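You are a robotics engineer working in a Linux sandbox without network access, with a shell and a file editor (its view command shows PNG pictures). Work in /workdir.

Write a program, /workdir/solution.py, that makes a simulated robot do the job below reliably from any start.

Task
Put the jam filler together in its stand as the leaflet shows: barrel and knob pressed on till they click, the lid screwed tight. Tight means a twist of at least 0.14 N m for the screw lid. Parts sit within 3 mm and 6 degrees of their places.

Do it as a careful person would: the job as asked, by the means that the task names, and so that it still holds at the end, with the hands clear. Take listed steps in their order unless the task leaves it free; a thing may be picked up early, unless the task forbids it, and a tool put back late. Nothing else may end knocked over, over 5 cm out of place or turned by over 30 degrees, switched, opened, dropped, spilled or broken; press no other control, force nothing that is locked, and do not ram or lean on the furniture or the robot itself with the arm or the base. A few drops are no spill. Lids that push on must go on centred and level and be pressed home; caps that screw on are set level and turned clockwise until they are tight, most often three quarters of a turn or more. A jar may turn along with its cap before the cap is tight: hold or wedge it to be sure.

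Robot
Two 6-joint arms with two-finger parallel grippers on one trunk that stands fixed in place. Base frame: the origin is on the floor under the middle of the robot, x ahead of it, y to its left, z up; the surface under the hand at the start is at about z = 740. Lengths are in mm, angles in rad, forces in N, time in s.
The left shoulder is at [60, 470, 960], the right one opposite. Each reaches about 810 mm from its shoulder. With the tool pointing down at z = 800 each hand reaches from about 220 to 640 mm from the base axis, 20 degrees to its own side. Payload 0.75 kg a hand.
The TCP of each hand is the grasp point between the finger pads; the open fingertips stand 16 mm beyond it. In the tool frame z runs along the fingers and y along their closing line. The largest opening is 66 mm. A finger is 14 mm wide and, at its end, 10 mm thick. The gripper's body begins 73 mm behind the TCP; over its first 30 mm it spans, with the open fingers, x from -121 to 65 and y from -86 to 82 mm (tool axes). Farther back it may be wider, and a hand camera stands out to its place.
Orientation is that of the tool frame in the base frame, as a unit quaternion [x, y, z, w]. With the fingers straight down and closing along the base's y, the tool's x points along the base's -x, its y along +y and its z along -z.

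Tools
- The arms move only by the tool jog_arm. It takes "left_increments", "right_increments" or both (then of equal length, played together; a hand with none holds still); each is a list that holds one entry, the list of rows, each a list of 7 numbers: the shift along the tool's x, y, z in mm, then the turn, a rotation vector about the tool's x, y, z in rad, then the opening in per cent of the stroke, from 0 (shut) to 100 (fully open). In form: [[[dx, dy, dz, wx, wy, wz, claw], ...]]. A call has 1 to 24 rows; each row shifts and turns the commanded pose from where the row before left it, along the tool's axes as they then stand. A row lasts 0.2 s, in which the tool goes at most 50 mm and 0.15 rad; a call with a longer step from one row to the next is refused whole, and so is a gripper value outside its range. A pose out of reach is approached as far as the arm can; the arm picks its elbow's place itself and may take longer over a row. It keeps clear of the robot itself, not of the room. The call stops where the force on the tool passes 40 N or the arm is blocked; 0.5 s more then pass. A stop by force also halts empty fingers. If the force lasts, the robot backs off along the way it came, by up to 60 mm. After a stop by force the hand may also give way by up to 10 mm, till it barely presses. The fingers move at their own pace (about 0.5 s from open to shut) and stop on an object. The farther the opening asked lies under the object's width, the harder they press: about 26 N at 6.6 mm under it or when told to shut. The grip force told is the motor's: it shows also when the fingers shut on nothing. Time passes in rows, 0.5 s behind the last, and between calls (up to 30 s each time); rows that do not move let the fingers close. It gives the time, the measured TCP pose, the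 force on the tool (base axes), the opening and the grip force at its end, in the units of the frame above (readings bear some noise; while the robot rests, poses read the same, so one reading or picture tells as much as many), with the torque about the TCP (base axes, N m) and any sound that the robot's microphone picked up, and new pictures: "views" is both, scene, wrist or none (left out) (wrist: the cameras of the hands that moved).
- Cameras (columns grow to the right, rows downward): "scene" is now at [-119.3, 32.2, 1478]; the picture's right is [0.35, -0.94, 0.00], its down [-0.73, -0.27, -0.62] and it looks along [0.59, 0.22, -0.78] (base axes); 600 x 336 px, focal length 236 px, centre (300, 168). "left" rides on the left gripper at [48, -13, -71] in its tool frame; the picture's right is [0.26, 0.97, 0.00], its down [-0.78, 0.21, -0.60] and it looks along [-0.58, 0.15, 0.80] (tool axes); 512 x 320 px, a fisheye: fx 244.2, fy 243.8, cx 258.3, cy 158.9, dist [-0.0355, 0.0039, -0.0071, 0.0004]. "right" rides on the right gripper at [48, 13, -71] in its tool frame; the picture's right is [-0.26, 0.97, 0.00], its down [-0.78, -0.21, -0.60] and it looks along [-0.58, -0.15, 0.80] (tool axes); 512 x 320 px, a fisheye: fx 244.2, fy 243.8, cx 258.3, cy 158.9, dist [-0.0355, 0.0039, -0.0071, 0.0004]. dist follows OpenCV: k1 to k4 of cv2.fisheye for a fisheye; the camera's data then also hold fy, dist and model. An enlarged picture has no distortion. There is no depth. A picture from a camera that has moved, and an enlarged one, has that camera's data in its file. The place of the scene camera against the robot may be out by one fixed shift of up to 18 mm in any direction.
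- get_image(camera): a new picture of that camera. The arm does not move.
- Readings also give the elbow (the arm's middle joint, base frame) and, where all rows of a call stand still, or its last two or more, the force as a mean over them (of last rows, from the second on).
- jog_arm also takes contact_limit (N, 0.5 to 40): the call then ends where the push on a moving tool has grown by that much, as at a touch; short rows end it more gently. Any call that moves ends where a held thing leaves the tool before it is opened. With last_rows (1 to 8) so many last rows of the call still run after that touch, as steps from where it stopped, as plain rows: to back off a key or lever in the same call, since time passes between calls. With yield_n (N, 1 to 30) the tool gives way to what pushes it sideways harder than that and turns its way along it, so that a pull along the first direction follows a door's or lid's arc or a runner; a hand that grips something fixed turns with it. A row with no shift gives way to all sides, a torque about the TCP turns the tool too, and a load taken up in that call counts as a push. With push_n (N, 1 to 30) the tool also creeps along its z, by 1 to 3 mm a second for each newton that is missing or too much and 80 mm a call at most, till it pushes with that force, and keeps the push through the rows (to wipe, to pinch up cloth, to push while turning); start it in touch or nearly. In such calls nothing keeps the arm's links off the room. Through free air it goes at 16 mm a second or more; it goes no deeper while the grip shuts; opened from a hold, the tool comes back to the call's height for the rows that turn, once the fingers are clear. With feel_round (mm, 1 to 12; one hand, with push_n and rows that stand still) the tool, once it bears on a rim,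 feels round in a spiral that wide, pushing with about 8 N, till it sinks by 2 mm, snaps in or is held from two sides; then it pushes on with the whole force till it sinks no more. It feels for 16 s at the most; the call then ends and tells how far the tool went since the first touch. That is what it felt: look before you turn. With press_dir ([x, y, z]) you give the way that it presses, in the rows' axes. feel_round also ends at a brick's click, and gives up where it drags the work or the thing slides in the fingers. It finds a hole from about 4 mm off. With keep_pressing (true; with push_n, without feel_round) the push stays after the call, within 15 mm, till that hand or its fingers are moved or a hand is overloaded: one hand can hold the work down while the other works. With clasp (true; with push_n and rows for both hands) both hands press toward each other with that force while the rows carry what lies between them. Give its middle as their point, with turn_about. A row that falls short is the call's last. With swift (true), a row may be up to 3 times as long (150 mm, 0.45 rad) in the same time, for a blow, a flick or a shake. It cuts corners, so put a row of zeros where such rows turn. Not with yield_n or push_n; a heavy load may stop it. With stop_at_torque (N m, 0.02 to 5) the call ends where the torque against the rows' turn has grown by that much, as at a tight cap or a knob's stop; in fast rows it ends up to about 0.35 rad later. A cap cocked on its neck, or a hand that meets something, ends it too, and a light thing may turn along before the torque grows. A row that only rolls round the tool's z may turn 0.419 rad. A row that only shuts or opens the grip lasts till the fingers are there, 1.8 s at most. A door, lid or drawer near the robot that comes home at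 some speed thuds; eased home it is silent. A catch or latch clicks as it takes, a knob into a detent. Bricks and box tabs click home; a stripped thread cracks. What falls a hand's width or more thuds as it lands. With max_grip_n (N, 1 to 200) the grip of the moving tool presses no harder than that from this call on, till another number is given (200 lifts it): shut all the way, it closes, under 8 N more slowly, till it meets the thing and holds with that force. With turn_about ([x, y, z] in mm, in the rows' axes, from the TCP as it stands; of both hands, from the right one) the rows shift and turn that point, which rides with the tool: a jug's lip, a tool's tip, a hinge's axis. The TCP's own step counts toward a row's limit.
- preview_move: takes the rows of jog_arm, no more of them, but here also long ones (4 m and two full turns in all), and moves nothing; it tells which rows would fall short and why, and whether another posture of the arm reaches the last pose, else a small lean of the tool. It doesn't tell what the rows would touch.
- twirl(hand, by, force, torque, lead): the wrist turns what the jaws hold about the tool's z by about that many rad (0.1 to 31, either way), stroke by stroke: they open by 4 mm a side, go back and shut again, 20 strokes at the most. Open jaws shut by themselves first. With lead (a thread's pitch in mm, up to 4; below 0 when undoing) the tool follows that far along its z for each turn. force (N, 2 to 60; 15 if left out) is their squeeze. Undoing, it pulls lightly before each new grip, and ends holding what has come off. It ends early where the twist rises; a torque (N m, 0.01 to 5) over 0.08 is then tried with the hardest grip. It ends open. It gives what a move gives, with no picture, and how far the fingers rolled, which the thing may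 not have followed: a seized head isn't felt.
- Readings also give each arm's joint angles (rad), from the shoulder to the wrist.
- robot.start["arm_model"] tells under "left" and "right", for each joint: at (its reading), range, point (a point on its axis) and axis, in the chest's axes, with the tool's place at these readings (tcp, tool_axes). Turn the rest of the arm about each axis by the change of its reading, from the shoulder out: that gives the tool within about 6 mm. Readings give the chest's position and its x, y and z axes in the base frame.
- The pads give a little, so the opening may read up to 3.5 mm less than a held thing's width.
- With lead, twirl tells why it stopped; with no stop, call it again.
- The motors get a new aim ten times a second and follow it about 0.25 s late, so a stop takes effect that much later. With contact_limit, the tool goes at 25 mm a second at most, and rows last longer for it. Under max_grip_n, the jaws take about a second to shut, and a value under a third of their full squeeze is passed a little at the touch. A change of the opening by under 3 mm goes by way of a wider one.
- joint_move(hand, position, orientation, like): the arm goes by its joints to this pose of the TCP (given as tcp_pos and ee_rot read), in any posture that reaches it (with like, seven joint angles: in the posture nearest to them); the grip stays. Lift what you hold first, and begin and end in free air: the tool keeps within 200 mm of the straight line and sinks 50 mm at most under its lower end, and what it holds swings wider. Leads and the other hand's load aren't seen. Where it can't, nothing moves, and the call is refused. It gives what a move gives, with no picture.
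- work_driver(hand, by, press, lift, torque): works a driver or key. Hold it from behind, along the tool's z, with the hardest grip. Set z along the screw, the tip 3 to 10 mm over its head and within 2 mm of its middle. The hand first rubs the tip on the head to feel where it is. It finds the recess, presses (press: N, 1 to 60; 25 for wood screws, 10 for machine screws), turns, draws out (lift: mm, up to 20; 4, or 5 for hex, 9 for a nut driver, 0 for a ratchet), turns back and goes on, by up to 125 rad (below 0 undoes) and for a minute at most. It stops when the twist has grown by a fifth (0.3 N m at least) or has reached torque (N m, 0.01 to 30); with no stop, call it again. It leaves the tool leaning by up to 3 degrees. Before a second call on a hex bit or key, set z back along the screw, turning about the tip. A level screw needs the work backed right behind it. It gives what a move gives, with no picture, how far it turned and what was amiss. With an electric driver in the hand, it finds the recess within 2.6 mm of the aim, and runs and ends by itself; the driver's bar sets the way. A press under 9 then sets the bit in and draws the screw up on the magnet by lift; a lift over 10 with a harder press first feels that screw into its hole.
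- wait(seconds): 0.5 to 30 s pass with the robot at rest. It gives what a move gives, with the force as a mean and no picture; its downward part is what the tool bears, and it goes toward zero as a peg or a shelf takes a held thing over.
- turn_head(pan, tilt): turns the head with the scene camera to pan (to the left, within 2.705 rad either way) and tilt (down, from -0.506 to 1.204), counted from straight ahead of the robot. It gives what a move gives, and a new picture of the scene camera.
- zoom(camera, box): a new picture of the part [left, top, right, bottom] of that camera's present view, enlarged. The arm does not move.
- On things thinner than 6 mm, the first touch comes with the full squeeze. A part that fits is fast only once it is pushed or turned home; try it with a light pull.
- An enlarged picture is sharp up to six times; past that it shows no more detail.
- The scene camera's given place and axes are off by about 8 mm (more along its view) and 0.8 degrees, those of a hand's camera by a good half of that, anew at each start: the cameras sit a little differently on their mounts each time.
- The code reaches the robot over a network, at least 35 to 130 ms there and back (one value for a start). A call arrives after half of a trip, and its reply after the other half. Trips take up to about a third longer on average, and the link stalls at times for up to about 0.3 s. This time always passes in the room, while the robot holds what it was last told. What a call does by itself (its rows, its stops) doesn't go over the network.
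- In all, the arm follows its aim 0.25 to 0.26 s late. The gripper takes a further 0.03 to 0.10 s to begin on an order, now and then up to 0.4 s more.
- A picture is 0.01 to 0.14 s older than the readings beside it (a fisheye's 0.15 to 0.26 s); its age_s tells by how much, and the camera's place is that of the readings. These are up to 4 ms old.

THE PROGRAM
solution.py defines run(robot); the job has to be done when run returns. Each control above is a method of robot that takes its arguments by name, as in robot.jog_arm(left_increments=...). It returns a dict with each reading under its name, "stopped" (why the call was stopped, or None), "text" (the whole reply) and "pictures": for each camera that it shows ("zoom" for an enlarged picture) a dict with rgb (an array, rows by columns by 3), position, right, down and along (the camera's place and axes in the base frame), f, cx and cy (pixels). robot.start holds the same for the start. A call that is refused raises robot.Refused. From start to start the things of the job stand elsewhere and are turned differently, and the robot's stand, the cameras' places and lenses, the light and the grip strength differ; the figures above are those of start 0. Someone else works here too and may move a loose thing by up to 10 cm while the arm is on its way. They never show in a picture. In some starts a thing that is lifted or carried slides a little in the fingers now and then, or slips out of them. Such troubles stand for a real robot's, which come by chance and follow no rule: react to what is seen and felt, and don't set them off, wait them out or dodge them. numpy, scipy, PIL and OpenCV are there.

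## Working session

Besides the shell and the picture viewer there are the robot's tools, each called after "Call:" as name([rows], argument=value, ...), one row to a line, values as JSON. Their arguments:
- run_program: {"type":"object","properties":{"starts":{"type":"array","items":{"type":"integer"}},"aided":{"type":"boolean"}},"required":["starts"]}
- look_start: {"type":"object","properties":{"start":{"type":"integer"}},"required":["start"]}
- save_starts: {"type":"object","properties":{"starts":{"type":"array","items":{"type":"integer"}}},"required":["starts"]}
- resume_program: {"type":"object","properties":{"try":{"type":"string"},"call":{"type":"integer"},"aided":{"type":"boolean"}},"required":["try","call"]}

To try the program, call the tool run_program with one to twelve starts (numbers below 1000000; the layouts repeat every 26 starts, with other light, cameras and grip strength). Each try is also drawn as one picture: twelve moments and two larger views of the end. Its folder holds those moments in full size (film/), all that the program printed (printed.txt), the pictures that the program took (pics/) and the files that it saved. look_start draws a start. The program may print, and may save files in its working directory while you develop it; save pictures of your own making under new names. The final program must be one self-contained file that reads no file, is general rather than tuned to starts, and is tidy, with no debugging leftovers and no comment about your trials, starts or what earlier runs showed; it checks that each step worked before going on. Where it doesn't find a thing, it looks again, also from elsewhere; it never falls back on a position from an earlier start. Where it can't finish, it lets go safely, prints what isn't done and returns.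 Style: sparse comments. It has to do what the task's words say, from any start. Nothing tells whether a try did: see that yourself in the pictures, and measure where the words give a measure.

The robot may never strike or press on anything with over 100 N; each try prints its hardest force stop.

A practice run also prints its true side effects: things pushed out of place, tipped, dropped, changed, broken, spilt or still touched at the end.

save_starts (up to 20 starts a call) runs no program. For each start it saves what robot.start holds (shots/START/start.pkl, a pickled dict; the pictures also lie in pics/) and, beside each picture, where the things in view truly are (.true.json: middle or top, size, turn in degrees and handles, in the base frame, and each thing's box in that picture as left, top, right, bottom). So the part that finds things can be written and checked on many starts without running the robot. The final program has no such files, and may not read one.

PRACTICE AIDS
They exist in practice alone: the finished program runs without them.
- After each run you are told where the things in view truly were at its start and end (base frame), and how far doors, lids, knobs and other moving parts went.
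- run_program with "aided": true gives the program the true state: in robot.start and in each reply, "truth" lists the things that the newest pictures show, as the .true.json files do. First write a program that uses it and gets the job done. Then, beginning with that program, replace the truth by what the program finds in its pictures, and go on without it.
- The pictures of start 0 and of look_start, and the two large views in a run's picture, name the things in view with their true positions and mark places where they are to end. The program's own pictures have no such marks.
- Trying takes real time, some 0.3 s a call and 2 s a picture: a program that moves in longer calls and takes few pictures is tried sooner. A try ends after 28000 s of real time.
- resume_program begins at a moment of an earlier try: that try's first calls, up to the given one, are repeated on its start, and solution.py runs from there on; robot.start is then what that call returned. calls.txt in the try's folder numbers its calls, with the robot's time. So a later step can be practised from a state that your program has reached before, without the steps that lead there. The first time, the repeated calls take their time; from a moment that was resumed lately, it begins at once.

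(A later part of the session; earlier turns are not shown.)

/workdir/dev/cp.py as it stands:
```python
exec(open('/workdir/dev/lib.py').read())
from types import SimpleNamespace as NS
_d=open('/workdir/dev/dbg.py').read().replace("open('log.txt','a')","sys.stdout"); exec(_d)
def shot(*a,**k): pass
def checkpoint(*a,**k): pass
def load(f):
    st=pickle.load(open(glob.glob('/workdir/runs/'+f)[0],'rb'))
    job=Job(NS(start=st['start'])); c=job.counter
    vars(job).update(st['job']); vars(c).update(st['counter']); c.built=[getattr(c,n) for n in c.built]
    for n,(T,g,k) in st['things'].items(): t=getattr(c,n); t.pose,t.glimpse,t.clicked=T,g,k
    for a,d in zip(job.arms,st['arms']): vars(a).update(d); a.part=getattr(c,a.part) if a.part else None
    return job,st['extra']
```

```bash
cd /workdir; cat src/80_job.py; cat build.sh
```

```text
# ---------------------------------------------------------------- taking and putting down

class Replan(Trouble):
    """A part was found again, but not as expected."""


class Handler(Workplace):
    def sight(self, arm, part, radius):
        """The part's pose as the hand's camera has it."""
        view = arm.look([cloud(apply(part.pose, part.shape.centre), 0.9 * part.shape.reach + 0.7 * radius)])
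        others = arm.screens() + self.counter.bodies([part])
        T, quality = view.find(part.shape, part.pose, radius, others, slack=(radius, 0.15))
        if quality < 0.66 and not self.counter.is_mounted(part):
            log(f"sight first {quality:.2f}")  # DBG
            places = [(apply(part.pose, part.heart), radius + 15)]
            other, match = Overview(view, self.counter, arm.screens()).find_at(part, places, 0.7)
            if match > quality + 0.04:
                T, quality = view.find(part.shape, other, 3, others, slack=(radius, 0.15))
        log(f"sight {part.name} {quality:.2f}", apply(T, part.shape.centre) - apply(part.pose, part.shape.centre), f"tilt {np.degrees(angle(T[:3, 2], Z)):.1f} hover {self.counter.hover(part, T):.1f}")  # DBG
        shot(view, [(part.shape, T)], f"sight {quality:.2f}", others, (part.pose, arm.hand, arm.opening))  # DBG
        if quality < 0.45:
            raise Trouble(f"the {part.name} is not where it was")
        T = part.righted(view, T, others)
        if angle(T[:3, 2], Z) < deg(4):
            T = turned(T, swing(T[:3, 2], Z), apply(T, part.shape.centre))
        return T

    def pick(self, arm, part, grasp, hand):
        within, (height, width) = inv(hand) @ part.pose, part.grips[grasp[0]]
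        self.planner.failed.append(hand[:3, :3])
        arm.grip(max(np.linspace(spread(width), width + 10, 3), key=lambda opening: min(6, self.planner.room(arm, hand, opening, part))))
        self.travel(arm, backed(hand, STANDOFF))
        for radius, short in ((25, 8), (8, 0)):
            before, part.pose = part.pose, self.sight(arm, part, radius)
            if angle(before[:3, 2], part.pose[:3, 2]) > deg(12):
                arm.line(backed(arm.hand, STANDOFF * (short == 0)))
                raise Replan(f"the {part.name} lies otherwise than it seemed")
            hand = aimed(hand, within, part.pose)
            arm.line(backed(hand, short))
            arm.settle(backed(hand, short), PINCH, 1.5 if short else 0.9)
        on_stand = part.pose[2, 3] > TABLE + 15 and norm((part.pose - self.counter.stand.pose)[:2, 3]) < 40
        arm.grip(0)
        arm.part, arm.grasp, arm.mishaps, part.pose = part, grasp, 0, None
        arm.held = inv(pose(Z * height) @ GRASPS[grasp[1], 0])
        log(f"gripped {arm.opening} force {arm.reply[arm.side + '_gripper_force']}")  # DBG
        arm.line(shifted(arm.hand, Z * (self.counter.top - part.seat + 15 if on_stand else 35)))
        arm.feel_load()
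        self.planner.failed.pop()

    def see_load(self, arm, view, radius):
        """Finds how the part sits in the fingers."""
        hand, shape, screens = arm.hand, arm.part.shape, arm.screens(with_part=False)
        T, quality = view.find(shape, hand @ arm.held, radius, screens, slack=(radius / 2, 0.15))
        if quality < 0.6:
            guesses = ([hand @ turned(arm.held, rot(Y * a), PINCH) for a in deg([0, -10, 10, -20, 20, -32, 32])]
                       + [shifted(hand @ arm.held, -Z * slide) for slide in (7, 14, 21)])
            T, quality = better((T, quality), *(view.find(shape, at, 20, screens, slack=(8, 0.15)) for at in guesses))
        log(f"load {quality:.2f}", (inv(hand) @ T - arm.held)[:3, 3], np.degrees(rotvec(inv(hand) @ T @ inv(arm.held))))  # DBG
        shot(view, [(shape, T)], f"load {quality:.2f}", screens, (hand @ arm.held, hand, arm.opening))  # DBG
        if quality < 0.4:
            raise Trouble(f"the {arm.part.name} cannot be made out in the fingers")
        arm.held = inv(hand) @ T
        likeness = np.cos(LEANS - np.arctan2(-arm.held[0, 2], -arm.held[2, 2]))
        if likeness[arm.grasp[1]] < np.cos(deg(16)):
            arm.grasp = arm.grasp[0], likeness.argmax()
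            raise Replan(f"the {arm.part.name} has turned in the fingers")

    def load_points(self, arm, radius):
        rims = apply(arm.hand @ arm.held, arm.part.rims)
        return rims + radius * unit(rims - rims.mean(0))

    def release(self, arm):
        arm.press(arm.hand, 0)
        width, arm.part.pose, arm.part = arm.width, arm.hand @ arm.held, None
        arm.grip(width + 4)
        self.robot.wait(seconds=1)
        arm.grip(spread(width))
        arm.line(backed(arm.hand, STANDOFF))

    def put_down(self, arm, rest, hand):
        """Sets the load on the counter; by touch alone if it cannot be made out in the fingers."""
        part, doubt = arm.part, 8
        self.travel(arm, shifted(hand, Z * 35))
        try:
            self.see_load(arm, arm.look([self.load_points(arm, 8)]), 12)
        except Replan:
            raise
        except Trouble:
            doubt = 30
        hand = aimed(hand, arm.held, rest)
        arm.line(shifted(hand, Z * (doubt + 3)))
        if arm.lower(hand, 10) > doubt:
            self.planner.failed.append(hand[:3, :3])
            raise Trouble(f"the {part.name} does not come down on the counter")
        self.release(arm)
        part.pose = self.counter.rocked(part, part.pose, part.lying if part.tilt > deg(45) else 0)


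# ---------------------------------------------------------------- the job

class Job(Handler):
    def see_assembly(self, arm, view, T, radius, more=()):
        """The pose of the stand's axis, as given by the parts in it if there are enough of them."""
        counter = self.counter
        shape, others = counter.assembly(), arm.screens() + list(more)
        seen, quality = view.find(shape, T, radius, others, slack=(radius, (0.02, 0.02, 0.04)))
        log(f"assembly {quality:.2f}", apply(seen, shape.centre) - apply(T, shape.centre), f"tilt {np.degrees(angle(seen[:3, 2], Z)):.1f}")  # DBG
        if len(counter.built) > 1:
            shape, others, T = counter.assembly(False), others + [(STAND, seen)], seen
            seen, match = view.find(shape, seen, 4, others, slack=(2, 0.02))
            log(f"  parts {match:.2f}", apply(seen, shape.centre) - apply(T, shape.centre), f"tilt {np.degrees(angle(seen[:3, 2], Z)):.1f}")  # DBG
            quality = max(quality, match)
        shot(view, [(shape, seen)], f"assembly {quality:.2f}", others, (T, arm.hand, arm.opening))  # DBG
        if quality < 0.42:
            raise Trouble("the stand is not where it was")
        return seen

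    def outlook(self, arm, over):
        """A hand pose near this one from which the camera sees the assembly well past the load."""
        shape, T = self.counter.assembly(), self.counter.stand.pose
        ahead = unit(over[:3, 2] * (1, 1, 0))
        scores = []
        for back, side, up in itertools.product((0, 35, 70), (0, -40, 40), (0, 30)):
            hand = shifted(over, -back * ahead + side * np.cross(Z, ahead) + up * Z)
            if margin(arm.joints(hand)) > 0.03 and self.planner.gaps(arm, hand[None])[0] > 10:
                eye = apply(hand @ arm.mount, arm.lens[:3, 3])
                points = apply(T, shape.edges(apply(inv(T), eye), 6)[0])
                points = points[(abs(arm.pixels(points, hand) - (256, 160)) < (245, 150)).all(1)]
                for other, at in arm.screens(hand) + [(shape, T)]:
                    points = points[~other.hides(apply(inv(at), points), apply(inv(at), eye))]
                scores.append((len(points) * np.exp(-norm((back, side, up)) / 150), hand))
        return max(scores, key=lambda s: s[0], default=(0, over))[1]

    def line_up(self, arm, hand, T):
        """Brings the load just over where it goes in. Gives the hand's pose for the seat, and the stand's."""
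        part, top = arm.part, self.counter.top
        mouth = Z * (top - part.seat - part.entry)
        for _ in range(4):
            hand = aimed(hand, arm.held, T @ pose(Z * part.seat))
            arm.settle(shifted(hand, T[:3, 2] * (part.entry + 6)), apply(arm.held, mouth))
            view = arm.look([self.load_points(arm, 2), cloud(apply(T, Z * (top - 25)), 45)])
            self.see_load(arm, view, 5)
            T = self.see_assembly(arm, view, T, 5)
            miss = apply(inv(T) @ arm.hand @ arm.held, mouth)
            log("miss", miss - Z * (top + 6))  # DBG
            if norm(miss[:2]) < 1.2:
                break
        return aimed(hand, arm.held, T @ pose(Z * part.seat)), T

    def fit_in(self, arm, hand):
        """Sets the load on the assembly, pressing it home if it clicks."""
        counter, part = self.counter, arm.part
        clear = Z * (counter.top - part.seat + 15)
        self.travel(arm, self.outlook(arm, shifted(hand, clear + 7 * Z)))
        self.see_load(arm, arm.look([self.load_points(arm, 8)]), 12)
        view = arm.look([cloud(apply(counter.stand.pose, Z * (counter.top - 35)), 85)])
        T = self.see_assembly(arm, view, counter.stand.pose, 25)
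        counter.set_stand(T)
        hand = aimed(hand, arm.held, T @ pose(Z * part.seat))
        arm.line(shifted(hand, clear))
        try:
            for offset in ((0, 0, 0), (0, 0, 0), (1.5, 0, 0), (-1.5, 0, 0), (0, 1.5, 0), (0, -1.5, 0)):
                hand, T = self.line_up(arm, hand, T)
                hand = shifted(hand, offset)
                arm.heard = ""
                if arm.lower(hand, 6, -T[:3, 2]) < part.proud:
                    break
                arm.line(shifted(arm.hand, Z * 6))
            else:
                raise Trouble(f"the {part.name} does not go in")
        except Trouble:
            arm.line(shifted(hand, clear))
            raise
        checkpoint(self, part.name + "_lowered", hand=hand, arm=arm.side)  # DBG
        if part.clicks:
            self.press_home(arm, part, hand)
        self.release(arm)
        counter.set_stand(T)

    def press_home(self, arm, part, hand):
        """Presses harder and harder till the part clicks, or the fingers slide past it."""
        for force in (5, 9, 12, 15, 18, 21, 24):
            if "snap" in arm.heard or "click" in arm.heard or arm.hand[2, 3] < hand[2, 3] - 4:
                break
            arm.press(hand, force)
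        part.clicked = "snap" in arm.heard or "click" in arm.heard

    def inspect(self, arm, part):
        """Looks at the part on the assembly. Gives how high it stands over its seat."""
        counter = self.counter
        view = arm.look([cloud(apply(counter.stand.pose, Z * (counter.top - 20)), 60), cloud(apply(part.pose, part.shape.centre), part.shape.reach + 8)])
        T = self.see_assembly(arm, view, counter.stand.pose, 12, [(part.shape, part.pose)])
        counter.set_stand(T)
        others = arm.screens() + [(counter.assembly(), T)]
        seat = T @ pose(Z * part.seat)
        seen, quality = better(*(view.find(part.shape, shifted(seat, Z * rise), 6, others, slack=(3, 0.08)) for rise in (0, 6)))
        off = apply(inv(seat) @ seen, part.shape.centre) - part.shape.centre
        log(f"inspect {part.name} {quality:.2f}", off, f"tilt {np.degrees(angle(seen[:3, 2], T[:3, 2])):.1f}"); shot(view, [(part.shape, seen)], f"inspect {quality:.2f}", others, (seat, arm.hand, arm.opening))  # DBG
        part.pose = seen if part.clicked else part.righted(view, seen, others)
        if quality < 0.4 or not counter.is_mounted(part):
            raise Trouble(f"the {part.name} does not sit on the stand")
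        return off[2]

    def push(self, arm, part, hand):
        """Presses the part home with the fingertips on its top."""
        hand = shifted(hand, part.pose[:3, 3] + Z * part.shape.height - apply(hand, (3, 0, 16)))
        arm.line(shifted(hand, Z * 12))
        arm.grip(part.pusher)
        arm.settle(shifted(hand, Z * 8), PINCH)
        arm.heard = ""
        arm.lower(hand, 14)
        self.press_home(arm, part, shifted(hand, -Z * 20))
        arm.line(shifted(hand, Z * 12))
        arm.grip(spread(part.grips[0][1]))
        arm.line(backed(arm.hand, 30))

    def screw(self, lid):
        """Turns the lid by its boss, the fingertips bearing on it so that the nozzle holds fast in the ring."""
        arm, point, hands = self.planner.stroke(lid.pose[:3, 3] + Z * 17)
        arm.grip(40)
        at, twists, hard = len(hands) // 2, [], 0
        self.travel(arm, shifted(hands[at], Z * 8))
        for turned_by in range(0, 400, len(hands)):
            for last in (at, 0):
                arm.follow(arm.joints(moved(hands[last:at + 1][::-1], Z * 8)))
                arm.learn()
                if last == 0 or turned_by == 0:
                    lid.pose = self.sight(arm, lid, 12 if last else 6)
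                    hands = moved(hands, lid.pose[:3, 3] + Z * 17 - apply(hands[0], point))
                    arm.settle(shifted(hands[last], Z * 6), point)
            arm.lower(hands[0], 8)
            arm.press(hands[0], 4)
            arm.grip(0)
            if not 16 < arm.opening < 26:
                raise Trouble("the fingers missed the lid's boss")
            at = 0
            arm.press(hands[0], 10)
            while at < len(hands) - 1 and not lid.clicked:
                idle = np.median(twists[:12]) if len(twists) > 3 else 0.03
                snug = turned_by + at > 150 or (twists and twists[-1] > idle + 0.09)
                hard = hard + 1 if snug else 0
                at = min(at + (1 if snug else 6), len(hands) - 1)
                arm.press(hands[at], 20 if snug else 10)
                twists.append(arm.torque[2])
                twist = np.mean(twists[-3:]) - idle
                lid.clicked = hard >= 3 and twist > (0.24 if hard < 10 else 0.17)
            arm.press(hands[at], 0)
            arm.grip(40)
            arm.line(shifted(arm.hand, Z * 8))
            if lid.clicked:
                log(f"tight after {turned_by + at} twist {twist:.2f} idle {idle:.2f}")  # DBG
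                arm.follow(arm.joints(moved(hands[np.linspace(at, len(hands) // 2, 12).astype(int)], Z * 8)))
                return
        raise Trouble("the lid does not get tight")

    def finish(self, part):
        """Checks the part on the assembly, and presses or screws it home if need be."""
        counter = self.counter
        for _ in range(3):
            arm, hand = self.planner.approach(part)
            if angle(arm.hand[:3, 2], hand[:3, 2]) > deg(15) or norm((arm.hand - backed(hand, STANDOFF))[:3, 3]) > 25:
                arm.grip(spread(part.grips[0][1]))
                self.travel(arm, backed(hand, STANDOFF))
            rise = self.inspect(arm, part)
            if part is counter.lid and not part.clicked:
                self.screw(part)
            elif rise < (2.8 if part.clicked or not part.clicks else 1.2):
                counter.built.append(part)
                counter.set_stand(counter.stand.pose)
                return
            else:
                self.push(arm, part, hand)
        raise Trouble(f"the {part.name} does not go home")

    def advance(self, part):
        """One move with the part: onto the assembly, or to a place where it can be grasped otherwise."""
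        if part.pose is None and not any(arm.part for arm in self.arms):
            self.seek(part)
        if self.counter.is_mounted(part):
            return self.finish(part)
        arm, grasp, start, end, rest = self.planner.plan(part, any(arm.part and arm.mishaps > 1 for arm in self.arms))
        if not arm.part:
            self.pick(arm, part, grasp, start)
        if rest is None:
            self.fit_in(arm, end)
        else:
            self.put_down(arm, rest, end)
        checkpoint(self, part.name)  # DBG

    def get_clear(self, arm):
        """Backs an empty hand off what it may be touching. A hand with a load keeps it."""
        arm.read(self.robot.wait(seconds=1))
        arm.mishaps += 1
        if arm.has_lost:
            arm.part = None
        if not arm.part and not self.is_parked(arm):
            arm.grip(max(arm.opening + 16, 30))
            arm.go(np.clip(arm.joints(backed(arm.hand, 45)), LOWEST, HIGHEST))

    def install(self, part):
        self.in_work, self.planner.failed, troubled, setbacks = part, [], False, 0
        for _ in range(30):
            try:
                if troubled:
                    for arm in self.arms:
                        self.get_clear(arm)
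                    self.survey()
                troubled = False
                self.advance(part)
            except Replan:
                log("REPLAN", sys.exc_info()[1])  # DBG
                continue
            except (Trouble, self.robot.Refused) as trouble:
                log("TROUBLE", trouble); checkpoint(self, "trouble")  # DBG
                troubled, setbacks = True, setbacks + 1
                if part.pose is not None:
                    part.doubted.append(apply(part.pose, part.shape.centre))
                if setbacks > 7:
                    raise
            if part in self.counter.built:
                return
        raise Trouble(f"the {part.name} takes too many moves")

    def confirm(self):
        """A last look, with the hands away, at the whole filler in its stand."""
        shape, T = self.counter.assembly(), self.counter.stand.pose
        view = self.head_view(cloud(apply(T, Z * 115), 150))
        seen, quality = view.find(shape, T, 25, slack=(20, 0.02))
        log(f"confirm {quality:.2f}", (seen - T)[:3, 3]); shot(view, [(shape, seen)], f"confirm {quality:.2f}")  # DBG
        if quality < 0.35:
            raise Trouble("the finished filler cannot be made out in the stand")

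    def work(self):
        self.calibrate()
        checkpoint(self, "calibrated")  # DBG
        for part in self.counter.parts:
            self.install(part)
        for arm in self.arms:
            self.park(arm)
        self.confirm()

    def withdraw(self):
        """Puts down what is held and takes the hands away, as far as that can be done."""
        for arm in sorted(self.arms, key=lambda arm: arm.part is None):
            for _ in range(3):
                with suppress(Trouble, self.robot.Refused):
                    self.get_clear(arm)
                    if arm.part:
                        *_, hand, rest = self.planner.plan(arm.part, aside=True)
                        self.put_down(arm, rest, hand)
                    self.park(arm)
                    break


def run(robot):
    robot = Counting(robot)  # DBG
    job = Job(robot)
    try:
        job.work()
        print("The jam filler is put together.")
        log("DONE")  # DBG
    except Exception as trouble:
        log(traceback.format_exc())  # DBG
        left = [part.name for part in job.counter.parts if part not in job.counter.built]
        print(f"Stopped, as {trouble}. Not fitted: {', '.join(left) or 'nothing'}.")
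        job.withdraw()
#!/bin/bash
# usage: build.sh [extra.py]  -> debug build;  build.sh final -> tidy build
cd /workdir
if [ "$1" = final ]; then cat src/*.py | grep -v '# DBG$' > solution.py; else (cat src/*.py; echo; cat dev/dbg.py $1) > solution.py; fi
python3 -m py_compile solution.py && rm -rf __pycache__
```

```bash
cd /workdir; cat /tmp/a.txt | tail -40; echo ----; cat /tmp/b.txt | tail -40; cat dev/b22.sh; cat dev/t22.py; cat dev/t5.py
```

```text
036_start128 20 assembly 0.76 nozzle [0.69, 0.28]
036_start128 21 assembly 0.83 nozzle [0.49, 0.34]
038_start140 20 assembly 0.77 nozzle [0.46, 0.34]
038_start140 35 assembly 0.70 piston [0.38, 0.56]
040_start160 55 assembly 0.85 lid [0.37, 0.58]
calibrate 54 [0.711, 0.711] old worse 0 new worse 0
sight 132 [0.764, 0.764] old worse 0 new worse 0
load 81 [0.776, 0.776] old worse 0 new worse 0
assembly 99 [0.568, 0.566] old worse 4 new worse 3
----
038_start145 9 calibrate 0.64 None [0.58, 0.44]
040_start157 22 sight 0.78 barrel [0.53, 0.8]
calibrate 54 [0.719, 0.716] old worse 0 new worse 1
sight 118 [0.772, 0.775] old worse 2 new worse 0
load 81 [0.792, 0.792] old worse 0 new worse 0
assembly 97 [0.583, 0.585] old worse 2 new worse 0
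cd /workdir; export OMP_NUM_THREADS=1; python3 dev/t22.py 0 2 $@ > /tmp/a.txt 2>&1 & python3 dev/t22.py 1 2 $@ > /tmp/b.txt 2>&1; wait; sort /tmp/a.txt /tmp/b.txt > /tmp/c.txt
grep '!!\|Error' /tmp/c.txt; echo "cases $(wc -l < /tmp/c.txt) bad $(grep -c '!!' /tmp/c.txt) time $(grep -o ' [0-9]*s' /tmp/c.txt | tr -d 's' | paste -sd+ | python3 -c 'print(eval(input()))')"
# re-survey benchmark: t22.py k n [parts]
exec(open('/workdir/dev/cp.py').read())
def log(*a,**k): pass
if os.path.exists('/tmp/variant.py'): exec(open('/tmp/variant.py').read())
C=pickle.load(open('/workdir/dev/cases.pkl','rb'))
R=rot(bearing(deg(-162+90))*deg(128)); C.append(('040_start158',64,15,'nozzle',pose(np.array([630,365,771.])-R@(55*Z),R),128))
C=[c for c in C if len(sys.argv)<4 or c[3] in sys.argv[3:]][int(sys.argv[1])::int(sys.argv[2])]
for d,cp,n,name,TT,tilt in C:
    job,ex=load(f'{d}/cp{cp:03d}_tr*'); c=job.counter; part=getattr(c,name); part.pose=None; part.doubted=[]
    p,cam,_,_=pickle.load(open(f'/workdir/runs/{d}/s{n:03d}.pkl','rb')); v=View(p,cam); f=pickle.load(open(f'/workdir/runs/{d}/s001.pkl','rb'))[0]
    o=Overview(v,c,before=View(f,job.head@camera_pose(f))); c.leaflet.pose=o.find_leaflet(); t0=time.time()
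    T,q=o.find(part,o.changed_places()); dt=time.time()-t0
    if T is None: print(d,cp,name,round(tilt),'NONE !!'); continue
    T=c.grounded(part,T,v.eye); e=norm((apply(T,part.shape.centre)-apply(TT,part.shape.centre))[:2]); a=np.degrees(angle(T[:3,2],TT[:3,2]))
    if name in('barrel','collar'): a=min(a,180-a)
    print(d,cp,name,round(tilt),f'q{q:.2f} e{e:.0f} a{a:.0f} {dt:.0f}s','!!'*bool(e>14 or a>20 or q<=0.5),flush=True)
exec(open('/workdir/dev/lib.py').read())
sys.path.insert(0,'/workdir/dev'); from layouts import layout,NAMES
def log(*a,**k): pass
for a in sys.argv[1:]:
    if '_' in a:
        s=int(a.split('_')[1]); p,cam,_,_=pickle.load(open(f"runs/{a.replace('_','_start')}/s001.pkl",'rb')); v=View(p,cam)
    else: s=int(a); v=View(head(s)[0])
    t=layout(s%26); c=Counter(); o=Overview(v,c); t0=time.time()
    c.edge=o.front_edge(); c.leaflet.pose=o.find_leaflet(); q=0
    line=f'{a} e{c.edge[1]} lf{q:.2f} '; base=None
    for th in (c.board,c.stand,c.knob,c.collar,c.piston,c.lid,c.nozzle,c.barrel):
        T,q=o.find(th)
        if T is None: line+=f'{th.name} NONE '; continue
        th.pose=c.grounded(th,T,v.eye); tr=t[NAMES[th.name]]
        cen=apply(th.pose,th.shape.centre if th.name!='stand' else (0,12,0)); e=cen[:2]-tr['centre'][:2]
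        if base is None: base=e
        e=norm(e-base); tilt=np.degrees(angle(T[:3,2],Z))
        bad=e>13 or abs(tilt-tr['tilt'])>12
        if th.name=='stand': bad|=abs((np.degrees(np.arctan2(T[1,0],T[0,0]))-tr['yaw']+180)%360-180)>4
        if bad or q<0.62: line+=f"{th.name[:2]}{q:.2f}"+(f"[e{e:.0f} t{tilt:.0f}/{tr['tilt']:.0f}]!! " if bad else ' ')
    print(line,f'{time.time()-t0:.0f}s',flush=True)
```

```bash
cd /workdir; ls /tmp/variant.py 2>/dev/null; time bash dev/b22.sh nozzle barrel; cat /tmp/c.txt
```

```text
039_start144 245 barrel 0 q0.50 e360 a48 41s !!
cases 37 bad 1 time 635
028_start13 92 nozzle 69 q0.73 e2 a0 4s 
035_start116 182 barrel 91 q0.72 e1 a2 3s 
035_start116 66 nozzle 69 q0.77 e6 a0 4s 
035_start117 104 nozzle 70 q0.76 e1 a0 4s 
035_start117 185 barrel 1 q0.74 e1 a0 1s 
035_start118 127 barrel 0 q0.81 e3 a0 1s 
035_start119 113 barrel 1 q0.73 e2 a0 2s 
035_start120 108 nozzle 69 q0.75 e2 a0 5s 
035_start120 229 barrel 90 q0.69 e3 a0 7s 
035_start121 64 nozzle 1 q0.71 e8 a0 10s 
035_start121 92 nozzle 78 q0.57 e4 a0 55s 
035_start122 185 barrel 91 q0.64 e4 a0 21s 
035_start122 78 nozzle 68 q0.61 e10 a1 64s 
035_start124 180 barrel 90 q0.69 e3 a0 10s 
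035_start124 74 nozzle 69 q0.76 e5 a0 5s 
035_start125 191 barrel 90 q0.78 e3 a0 4s 
035_start125 76 nozzle 180 q0.83 e3 a0 7s 
035_start126 101 nozzle 77 q0.66 e1 a1 14s 
035_start126 211 barrel 90 q0.75 e1 a0 6s 
035_start126 73 nozzle 69 q0.68 e2 a0 15s 
035_start127 159 barrel 1 q0.79 e2 a0 2s 
035_start127 76 nozzle 69 q0.61 e1 a0 69s 
036_start128 131 barrel 0 q0.74 e4 a0 1s 
036_start134 146 barrel 0 q0.77 e1 a0 1s 
036_start136 108 barrel 1 q0.83 e2 a0 1s 
038_start143 144 barrel 0 q0.72 e4 a0 1s 
038_start144 258 barrel 90 q0.68 e3 a0 8s 
038_start146 196 barrel 1 q0.72 e4 a0 1s 
038_start146 73 nozzle 69 q0.66 e2 a0 10s 
038_start150 62 nozzle 180 q0.76 e4 a0 6s 
039_start144 124 nozzle 179 q0.79 e5 a0 5s 
039_start144 245 barrel 0 q0.50 e360 a48 41s !!
040_start154 157 nozzle 70 q0.73 e3 a0 4s 
040_start154 94 nozzle 70 q0.54 e3 a0 80s 
040_start155 176 barrel 0 q0.74 e1 a0 1s 
040_start158 64 nozzle 128 q0.58 e1 a3 77s 
040_start159 63 nozzle 68 q0.59 e2 a0 85s 
real	6m21.459s
user	10m50.261s
sys	0m5.883s
```

```bash
cd /workdir; export OMP_NUM_THREADS=1; (python3 dev/t5.py 0 1 2 3 4 5 6 7 8 9 10 11 > /tmp/a.txt 2>&1 & python3 dev/t5.py 12 13 14 16 17 18 19 20 21 22 23 25 > /tmp/b.txt 2>&1; wait); cat /tmp/a.txt /tmp/b.txt
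```

```text
0 e319 lf0.00  30s
1 e259 lf0.00  23s
2 e251 lf0.00  19s
3 e251 lf0.00  16s
4 e341 lf0.00  24s
5 e251 lf0.00 pi0.56  24s
6 e251 lf0.00 st0.82[e15 t1/0]!!  18s
7 e243 lf0.00 ba0.60  72s
8 e247 lf0.00  26s
9 e241 lf0.00  26s
10 e243 lf0.00  25s
11 e261 lf0.00  25s
12 e237 lf0.00  25s
13 e239 lf0.00  19s
14 e285 lf0.00  20s
16 e313 lf0.00  21s
17 e295 lf0.00  29s
18 e243 lf0.00 kn0.92[e5 t19/61]!!  22s
19 e255 lf0.00  18s
20 e247 lf0.00  26s
21 e267 lf0.00  25s
22 e305 lf0.00  37s
23 e275 lf0.00  25s
25 e325 lf0.00  24s
```

```bash
cd /workdir; export OMP_NUM_THREADS=1; cat dev/lib.py; cat dev/layouts.py; cat dev/cp.py; cat dev/t20.py
```

```text
import glob,pickle,json,sys,time
from PIL import Image
for _f in sorted(glob.glob('/workdir/src/*.py')): exec(compile(open(_f).read(),_f,'exec'))
np.set_printoptions(precision=2,suppress=True,linewidth=170)
def loadpic(f):
    p={k:(np.array(v) if isinstance(v,list) else v) for k,v in json.load(open(f.replace('.png','.json'))).items()}
    p['rgb']=np.array(Image.open(f).convert('RGB')); return p
def draw(v,items,k=1,text=None,others=(),flip=False):
    im=cv2.resize(v.rgb.astype(np.uint8),None,fx=k,fy=k,interpolation=cv2.INTER_CUBIC)
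    for s,T in items:
        P,px,n,l=v.outline(s,T,max(1.3,s.reach/35),others)
        if len(P)==0: continue
        o,w=v.nearest_edges(px,n,l,1.2,1.0)
        for p,ww in zip(px,w): cv2.circle(im,tuple(np.round(((p+0.5)*k-0.5)*16).astype(int)),14,(0,255,0) if ww>0.3 else (255,0,255),-1,cv2.LINE_AA,4)
    if flip: im=np.ascontiguousarray(im[::-1,::-1])
    if text: cv2.putText(im,text,(3,14),0,0.5,(255,255,0),1,cv2.LINE_AA)
    return im
def sheet(ims,nc,out='/tmp/a.png',size=None):
    if size: ims=[cv2.resize(i,(size,int(size*i.shape[0]/i.shape[1])),interpolation=cv2.INTER_AREA) for i in ims]
    h=max(i.shape[0] for i in ims); w=max(i.shape[1] for i in ims); nr=(len(ims)+nc-1)//nc
    W=np.zeros((h*nr,w*nc,3),np.uint8)
    for k,i in enumerate(ims): W[h*(k//nc):h*(k//nc)+i.shape[0],w*(k%nc):w*(k%nc)+i.shape[1]]=i
    Image.fromarray(W).save(out)
def mosaic(tiles):
    rgb=np.vstack([np.hstack([t['rgb'] for t in tiles[3*j:3*j+3]]) for j in range(len(tiles)//3)])
    return dict(tiles[0],rgb=rgb)
def head(s):
    f=glob.glob(f'/workdir/runs/01[23]_start{s}/head.pkl')[0]
    p,tiles,tr,_=pickle.load(open(f,'rb')); tr=[t for c in ('scene','left','right') for t in json.load(open(f'/workdir/shots/{s}/pics/000_{c}.true.json'))['things']]+tr+(_ or [])
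    return mosaic(tiles),{t['name']:t for t in tr},p
HEADS=[s for s in range(26) if s not in (15,24)]
import json,glob,pickle,numpy as np
NAMES=dict(board='drying board',stand='filler stand',nozzle='long nozzle',barrel='barrel',piston='piston',lid='screw lid',collar='stop collar',knob='knob',leaflet='filler leaflet')
def layout(s):
    tr=[t for c in ('scene','left','right') for t in json.load(open(f'/workdir/shots/{s}/pics/000_{c}.true.json'))['things']]
    f=glob.glob(f'/workdir/runs/01[23]_start{s}/head.pkl')
    if f:
        p,tiles,a,b=pickle.load(open(f[0],'rb')); tr+=a+(b or [])
    return {t['name']:t for t in tr}
if __name__=='__main__':
    for s in range(26):
        L=layout(s); out=f'{s:2d} '
        for k,n in NAMES.items():
            if n not in L: out+=f'{k[:2]} ?  '; continue
            t=L[n]; c=t['centre']
            out+=f"{k[:2]}({c[0]:.0f},{c[1]:.0f}"+(f",y{t['yaw']:.0f}" if k in('board','stand','leaflet') or t['tilt']>3 else '')+(f",t{t['tilt']:.0f}" if t['tilt']>3 and k!='leaflet' else '')+') '
        print(out)
    print(L['filler stand'],L['barrel'])
exec(open('/workdir/dev/lib.py').read())
from types import SimpleNamespace as NS
_d=open('/workdir/dev/dbg.py').read().replace("open('log.txt','a')","sys.stdout"); exec(_d)
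def shot(*a,**k): pass
def checkpoint(*a,**k): pass
def load(f):
    st=pickle.load(open(glob.glob('/workdir/runs/'+f)[0],'rb'))
    job=Job(NS(start=st['start'])); c=job.counter
    vars(job).update(st['job']); vars(c).update(st['counter']); c.built=[getattr(c,n) for n in c.built]
    for n,(T,g,k) in st['things'].items(): t=getattr(c,n); t.pose,t.glimpse,t.clicked=T,g,k
    for a,d in zip(job.arms,st['arms']): vars(a).update(d); a.part=getattr(c,a.part) if a.part else None
    return job,st['extra']
exec(open('/workdir/dev/cp.py').read())
# usage: run_start checkpoint shot part  -> locate the part in that survey picture
d,cp,n,name=sys.argv[1:5]
job,ex=load(f'{d}/cp{cp}*'); c=job.counter; part=getattr(c,name)
p,cam,_,_=pickle.load(open(f'/workdir/runs/{d}/s{int(n):03d}.pkl','rb')); f=pickle.load(open(f'/workdir/runs/{d}/s001.pkl','rb'))[0]
v=View(p,cam); o=Overview(v,c,before=View(f,job.head@camera_pose(f))); part.pose=None; part.doubted=[]
t0=time.time(); T,q=job.locate(part,o,o.changed_places()); print(q,time.time()-t0,T)
if T is not None:
    part.pose=T; print(job.planner.plan(part)[1])
```

```bash
cd /workdir; export OMP_NUM_THREADS=1; sed 's#/workdir/src/#/workdir/bak/src_040/#' dev/lib.py > /tmp/lib_old.py; sed 's#/workdir/dev/lib.py#/tmp/lib_old.py#' dev/t5.py > /tmp/t5old.py; (python3 /tmp/t5old.py 5 6 7 18 > /tmp/a.txt 2>&1 & python3 dev/t20.py 040_start158 064 15 nozzle > /tmp/b.txt 2>&1; wait); cat /tmp/a.txt /tmp/b.txt; python3 dev/layouts.py | sed -n '19p;7p'
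```

```text
5 e251 lf0.00 pi0.56  17s
6 e251 lf0.00 st0.82[e15 t1/0]!!  44s
7 e243 lf0.00 ba0.60  19s
18 e243 lf0.00 kn0.92[e5 t15/61]!!  13s
#   change [640. 374.] 0.76
#   change [590. 370.] 0.48
#   change [690. 386.] 0.33
#   change [618. 328.] 0.22
#   change [730. 416.] 0.14
#   change [670. 334.] 0.04
 survey nozzle 0.58 (array([641. , 368.8, 779.5]), 128)
0.5779424912361462 75.79831671714783 [[ -0.4  -0.6  -0.7 670.9]
 [ -0.6   0.7  -0.3 381. ]
 [  0.7   0.3  -0.6 804.7]
 [  0.    0.    0.    1. ]]
 plan nozzle: left grip 1 lean -90 cost 1.3+2.0+11.9 (array([470. ,  18.7, 775.8]), array([ 0. ,  1. , -0.1]))
(np.int64(1), np.int64(9))
 6 bo(440,200,y-90) st(418,-115,y-152) no(310,131) ba(471,239) pi(519,110) li(449,343,y68,t14) co(445,150) kn(335,42) le ?  
18 bo(440,200,y-90) st(494,-193,y78) no(566,238) ba(369,387) pi(530,146) li(615,341) co(428,54) kn(320,140,y-101,t61) le(751,63,y-96) 
```

```bash
cd /workdir; cp -r src bak/src_041; ./build.sh
```

```text
(no output)
```

Call:
run_program(starts=[164,165,166,167,168,169,170,171,172,173,174,175])

```text
start 164: the program ran to its end; ended at 873 s after 665 calls; force stops 0; side effects: none; picture: runs/041_start164/film.png
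truly, at the start (base frame, mm): filler stand middle [514.0, -247.0, 782.0], turned 127.0 degrees; long nozzle middle [502.0, 180.0, 790.0], turned 32.0 degrees; piston middle [610.0, 27.0, 766.0], turned -62.0 degrees; stop collar middle [339.0, 79.0, 753.0], turned -119.0 degrees; barrel middle [302.0, 210.0, 780.0], turned 16.0 degrees; screw lid middle [420.0, 322.0, 751.0], turned -24.0 degrees; knob middle [349.0, -121.0, 751.0], turned 106.0 degrees; drying board middle [440.0, 150.0, 777.0], turned -90.0 degrees; filler leaflet middle [751.0, -22.0, 873.0], turned -86.0 degrees
truly, at the end (base frame, mm): filler stand middle [514.0, -247.0, 782.0], turned 127.0 degrees; long nozzle middle [523.0, -240.0, 804.0], turned -57.0 degrees; piston middle [523.0, -240.0, 901.0], turned 38.0 degrees; stop collar middle [523.0, -240.0, 931.0], turned 109.0 degrees; barrel middle [523.0, -240.0, 875.0], turned -43.0 degrees; screw lid middle [523.0, -240.0, 914.0], turned -9.0 degrees; knob middle [523.0, -240.0, 959.0], turned 143.0 degrees
The jam filler is put together.

start 165: the program ran to its end; ended at 694 s after 554 calls; force stops 0; side effects: none; picture: runs/041_start165/film.png
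truly, at the start (base frame, mm): filler stand middle [487.0, -129.0, 782.0], turned -100.0 degrees; long nozzle middle [565.0, 253.0, 781.0], turned 149.0 degrees; piston middle [583.0, 140.0, 796.0], turned -153.0 degrees; stop collar middle [408.0, 82.0, 755.0], turned 165.0 degrees; barrel middle [308.0, 235.0, 780.0], turned -115.0 degrees; screw lid middle [300.0, 122.0, 751.0], turned 78.0 degrees; knob middle [383.0, 25.0, 751.0], turned 19.0 degrees; drying board middle [440.0, 200.0, 777.0], turned -90.0 degrees; filler leaflet middle [737.0, 69.0, 873.0], turned -86.0 degrees
truly, at the end (base frame, mm): filler stand middle [487.0, -129.0, 782.0], turned -100.0 degrees; long nozzle middle [474.0, -128.0, 804.0], turned -173.0 degrees; piston middle [474.0, -128.0, 901.0], turned 129.0 degrees; stop collar middle [474.0, -128.0, 931.0], turned 152.0 degrees; barrel middle [474.0, -128.0, 875.0], turned -151.0 degrees; screw lid middle [474.0, -128.0, 914.0], turned 58.0 degrees; knob middle [474.0, -128.0, 959.0], turned 2.0 degrees
The jam filler is put together.

start 166: the program ran to its end; ended at 648 s after 541 calls; force stops 0; side effects: none; picture: runs/041_start166/film.png
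truly, at the start (base frame, mm): filler stand middle [495.0, -201.0, 782.0], turned 97.0 degrees; long nozzle middle [312.0, 196.0, 781.0], turned -64.0 degrees; piston middle [496.0, -22.0, 796.0], turned 100.0 degrees; stop collar middle [474.0, 347.0, 746.0], turned -50.0 degrees; barrel middle [310.0, 90.0, 780.0], turned 156.0 degrees; screw lid middle [473.0, 182.0, 760.0], turned -107.0 degrees; knob middle [569.0, 187.0, 751.0], turned 129.0 degrees; drying board middle [440.0, 150.0, 777.0], turned -90.0 degrees
truly, at the end (base frame, mm): filler stand middle [495.0, -201.0, 782.0], turned 97.0 degrees; long nozzle middle [507.0, -199.0, 804.0], turned -175.0 degrees; piston middle [507.0, -199.0, 901.0], turned 61.0 degrees; stop collar middle [507.0, -199.0, 931.0], turned -81.0 degrees; barrel middle [507.0, -199.0, 875.0], turned 104.0 degrees; screw lid middle [507.0, -199.0, 914.0], turned 87.0 degrees; knob middle [507.0, -199.0, 959.0], turned 22.0 degrees
The jam filler is put together.

start 167: the program ran to its end; ended at 672 s after 516 calls; force stops 0; side effects: none; picture: runs/041_start167/film.png
truly, at the start (base frame, mm): filler stand middle [396.0, -151.0, 782.0], turned -18.0 degrees; long nozzle middle [562.0, 194.0, 781.0], turned 28.0 degrees; piston middle [297.0, 81.0, 796.0], turned -98.0 degrees; stop collar middle [513.0, -232.0, 746.0], turned -62.0 degrees; barrel middle [584.0, 71.0, 780.0], turned 84.0 degrees; screw lid middle [295.0, 161.0, 751.0], turned -55.0 degrees; knob middle [509.0, -21.0, 751.0], turned -57.0 degrees; drying board middle [440.0, 150.0, 777.0], turned -90.0 degrees
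truly, at the end (base frame, mm): filler stand middle [396.0, -151.0, 782.0], turned -18.0 degrees; long nozzle middle [392.0, -163.0, 804.0], turned 20.0 degrees; piston middle [392.0, -163.0, 901.0], turned -155.0 degrees; stop collar middle [392.0, -163.0, 931.0], turned -33.0 degrees; barrel middle [392.0, -163.0, 875.0], turned 27.0 degrees; screw lid middle [392.0, -163.0, 914.0], turned -33.0 degrees; knob middle [392.0, -163.0, 959.0], turned -22.0 degrees
The jam filler is put together.

start 168: the program ran to its end; ended at 718 s after 589 calls; force stops 0; side effects: none; picture: runs/041_start168/film.png
truly, at the start (base frame, mm): filler stand middle [510.0, -247.0, 782.0], turned -15.0 degrees; long nozzle middle [513.0, 299.0, 781.0], turned -117.0 degrees; piston middle [406.0, 60.0, 805.0], turned 62.0 degrees; stop collar middle [479.0, -34.0, 746.0], turned 40.0 degrees; barrel middle [607.0, 83.0, 763.0], turned -96.0 degrees; screw lid middle [425.0, 327.0, 751.0], turned -94.0 degrees; knob middle [367.0, 209.0, 760.0], turned -16.0 degrees; drying board middle [448.0, 138.0, 777.0], turned -91.0 degrees
truly, at the end (base frame, mm): filler stand middle [510.0, -247.0, 782.0], turned -15.0 degrees; long nozzle middle [506.0, -259.0, 804.0], turned -97.0 degrees; piston middle [506.0, -259.0, 901.0], turned 1.0 degrees; stop collar middle [506.0, -259.0, 931.0], turned 16.0 degrees; barrel middle [506.0, -259.0, 875.0], turned -12.0 degrees; screw lid middle [506.0, -259.0, 914.0], turned 140.0 degrees; knob middle [506.0, -259.0, 959.0], turned -62.0 degrees
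The jam filler is put together.

start 169: the program ran to its end; ended at 745 s after 578 calls; force stops 0; side effects: none; picture: runs/041_start169/film.png
truly, at the start (base frame, mm): filler stand middle [373.0, -198.0, 782.0], turned -17.0 degrees; long nozzle middle [562.0, 334.0, 781.0], turned 116.0 degrees; piston middle [338.0, -3.0, 796.0], turned -66.0 degrees; stop collar middle [567.0, 157.0, 746.0], turned -56.0 degrees; barrel middle [470.0, 79.0, 780.0], turned 30.0 degrees; screw lid middle [306.0, 141.0, 751.0], turned -52.0 degrees; knob middle [558.0, 52.0, 751.0], turned 173.0 degrees; drying board middle [440.0, 250.0, 777.0], turned -90.0 degrees; filler leaflet middle [742.0, 76.0, 873.0], turned -92.0 degrees
truly, at the end (base frame, mm): filler stand middle [373.0, -198.0, 782.0], turned -17.0 degrees; long nozzle middle [370.0, -211.0, 804.0], turned 36.0 degrees; piston middle [369.0, -211.0, 901.0], turned -77.0 degrees; stop collar middle [369.0, -211.0, 931.0], turned -94.0 degrees; barrel middle [370.0, -211.0, 875.0], turned -32.0 degrees; screw lid middle [370.0, -211.0, 914.0], turned -71.0 degrees; knob middle [369.0, -211.0, 959.0], turned 103.0 degrees
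The jam filler is put together.

start 170: the program ran to its end; ended at 694 s after 573 calls; force stops 0; side effects: none; picture: runs/041_start170/film.png
truly, at the start (base frame, mm): filler stand middle [530.0, -211.0, 782.0], turned -3.0 degrees; long nozzle middle [424.0, 126.0, 790.0], turned 143.0 degrees; piston middle [352.0, 222.0, 796.0], turned 82.0 degrees; stop collar middle [564.0, 79.0, 755.0], turned -121.0 degrees; barrel middle [428.0, 208.0, 789.0], turned 80.0 degrees; screw lid middle [466.0, 330.0, 751.0], turned -131.0 degrees; knob middle [497.0, 35.0, 760.0], turned 84.0 degrees; drying board middle [490.0, 150.0, 777.0], turned -90.0 degrees
truly, at the end (base frame, mm): filler stand middle [530.0, -211.0, 782.0], turned -3.0 degrees; long nozzle middle [529.0, -224.0, 804.0], turned -176.0 degrees; piston middle [529.0, -224.0, 901.0], turned 26.0 degrees; stop collar middle [529.0, -224.0, 931.0], turned 178.0 degrees; barrel middle [529.0, -224.0, 875.0], turned 21.0 degrees; screw lid middle [529.0, -224.0, 914.0], turned 177.0 degrees; knob middle [529.0, -224.0, 959.0], turned 67.0 degrees
The jam filler is put together.

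start 171: the program ran to its end; ended at 518 s after 434 calls; force stops 0; side effects: none; picture: runs/041_start171/film.png
truly, at the start (base frame, mm): filler stand middle [382.0, 7.0, 782.0], turned 179.0 degrees; long nozzle middle [354.0, 206.0, 790.0], turned -72.0 degrees; piston middle [545.0, -75.0, 796.0], turned 46.0 degrees; stop collar middle [582.0, 339.0, 746.0], turned 101.0 degrees; barrel middle [461.0, 222.0, 789.0], turned 131.0 degrees; screw lid middle [306.0, 296.0, 751.0], turned -64.0 degrees; knob middle [374.0, 376.0, 760.0], turned 27.0 degrees; drying board middle [440.0, 250.0, 777.0], turned -90.0 degrees
truly, at the end (base frame, mm): filler stand middle [382.0, 7.0, 782.0], turned 179.0 degrees; long nozzle middle [383.0, 20.0, 804.0], turned -53.0 degrees; piston middle [382.0, 20.0, 902.0], turned 49.0 degrees; stop collar middle [382.0, 20.0, 931.0], turned 166.0 degrees; barrel middle [383.0, 20.0, 875.0], turned 92.0 degrees; screw lid middle [383.0, 20.0, 914.0], turned 10.0 degrees; knob middle [382.0, 20.0, 959.0], turned -94.0 degrees
The jam filler is put together.

start 172: the program ran to its end; ended at 707 s after 559 calls; force stops 0; side effects: none; picture: runs/041_start172/film.png
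truly, at the start (base frame, mm): filler stand middle [513.0, -146.0, 782.0], turned 47.0 degrees; long nozzle middle [502.0, 215.0, 790.0], turned -74.0 degrees; piston middle [353.0, 273.0, 796.0], turned 29.0 degrees; stop collar middle [419.0, 87.0, 755.0], turned -22.0 degrees; barrel middle [580.0, 198.0, 789.0], turned 48.0 degrees; screw lid middle [357.0, 166.0, 751.0], turned 169.0 degrees; knob middle [527.0, 21.0, 751.0], turned -178.0 degrees; drying board middle [490.0, 200.0, 777.0], turned -90.0 degrees
truly, at the end (base frame, mm): filler stand middle [513.0, -146.0, 782.0], turned 47.0 degrees; long nozzle middle [522.0, -155.0, 804.0], turned -32.0 degrees; piston middle [521.0, -156.0, 902.0], turned -48.0 degrees; stop collar middle [521.0, -156.0, 931.0], turned -51.0 degrees; barrel middle [522.0, -155.0, 875.0], turned -26.0 degrees; screw lid middle [522.0, -155.0, 914.0], turned 101.0 degrees; knob middle [521.0, -156.0, 959.0], turned 167.0 degrees
The jam filler is put together.

start 173: the program ran to its end; ended at 762 s after 619 calls; force stops 0; side effects: none; picture: runs/041_start173/film.png
truly, at the start (base frame, mm): filler stand middle [490.0, -160.0, 782.0], turned 143.0 degrees; long nozzle middle [352.0, 302.0, 781.0], turned -70.0 degrees; piston middle [358.0, 167.0, 796.0], turned -178.0 degrees; stop collar middle [459.0, 155.0, 755.0], turned 39.0 degrees; barrel middle [631.0, 250.0, 780.0], turned 22.0 degrees; screw lid middle [503.0, 328.0, 760.0], turned -3.0 degrees; knob middle [423.0, 319.0, 760.0], turned 1.0 degrees; drying board middle [490.0, 200.0, 777.0], turned -90.0 degrees
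truly, at the end (base frame, mm): filler stand middle [490.0, -160.0, 782.0], turned 143.0 degrees; long nozzle middle [497.0, -150.0, 804.0], turned 131.0 degrees; piston middle [497.0, -150.0, 902.0], turned 137.0 degrees; stop collar middle [497.0, -150.0, 931.0], turned -14.0 degrees; barrel middle [497.0, -150.0, 875.0], turned -43.0 degrees; screw lid middle [497.0, -150.0, 914.0], turned -67.0 degrees; knob middle [497.0, -150.0, 959.0], turned 0.0 degrees
The jam filler is put together.

start 174: the program ran to its end; ended at 858 s after 670 calls; force stops 0; side effects: none; picture: runs/041_start174/film.png
truly, at the start (base frame, mm): filler stand middle [494.0, -193.0, 782.0], turned 78.0 degrees; long nozzle middle [566.0, 238.0, 781.0], turned -62.0 degrees; piston middle [530.0, 146.0, 805.0], turned -64.0 degrees; stop collar middle [428.0, 54.0, 746.0], turned -88.0 degrees; barrel middle [370.0, 387.0, 780.0], turned -176.0 degrees; screw lid middle [615.0, 341.0, 751.0], turned -108.0 degrees; knob middle [320.0, 140.0, 755.0], turned -101.0 degrees; drying board middle [440.0, 200.0, 777.0], turned -90.0 degrees; filler leaflet middle [751.0, 63.0, 873.0], turned -96.0 degrees
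truly, at the end (base frame, mm): filler stand middle [494.0, -193.0, 782.0], turned 78.0 degrees; long nozzle middle [506.0, -195.0, 804.0], turned -69.0 degrees; piston middle [506.0, -196.0, 901.0], turned -143.0 degrees; stop collar middle [506.0, -196.0, 931.0], turned -132.0 degrees; barrel middle [506.0, -195.0, 875.0], turned 27.0 degrees; screw lid middle [506.0, -195.0, 914.0], turned -178.0 degrees; knob middle [506.0, -196.0, 959.0], turned -115.0 degrees
The jam filler is put together.

start 175: the program ran to its end; ended at 800 s after 612 calls; force stops 0; side effects: none; picture: runs/041_start175/film.png
truly, at the start (base frame, mm): filler stand middle [412.0, -145.0, 782.0], turned 26.0 degrees; long nozzle middle [569.0, 229.0, 781.0], turned -77.0 degrees; piston middle [423.0, 386.0, 796.0], turned 94.0 degrees; stop collar middle [489.0, 121.0, 755.0], turned 162.0 degrees; barrel middle [307.0, 1.0, 780.0], turned -25.0 degrees; screw lid middle [344.0, 375.0, 751.0], turned -77.0 degrees; knob middle [549.0, -16.0, 751.0], turned 4.0 degrees; drying board middle [457.0, 180.0, 777.0], turned -89.0 degrees
truly, at the end (base frame, mm): filler stand middle [412.0, -145.0, 782.0], turned 26.0 degrees; long nozzle middle [417.0, -157.0, 804.0], turned 136.0 degrees; piston middle [416.0, -157.0, 901.0], turned 14.0 degrees; stop collar middle [416.0, -157.0, 931.0], turned 117.0 degrees; barrel middle [417.0, -157.0, 875.0], turned -61.0 degrees; screw lid middle [417.0, -157.0, 914.0], turned 80.0 degrees; knob middle [416.0, -157.0, 959.0], turned -95.0 degrees
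The jam filler is put together.
```

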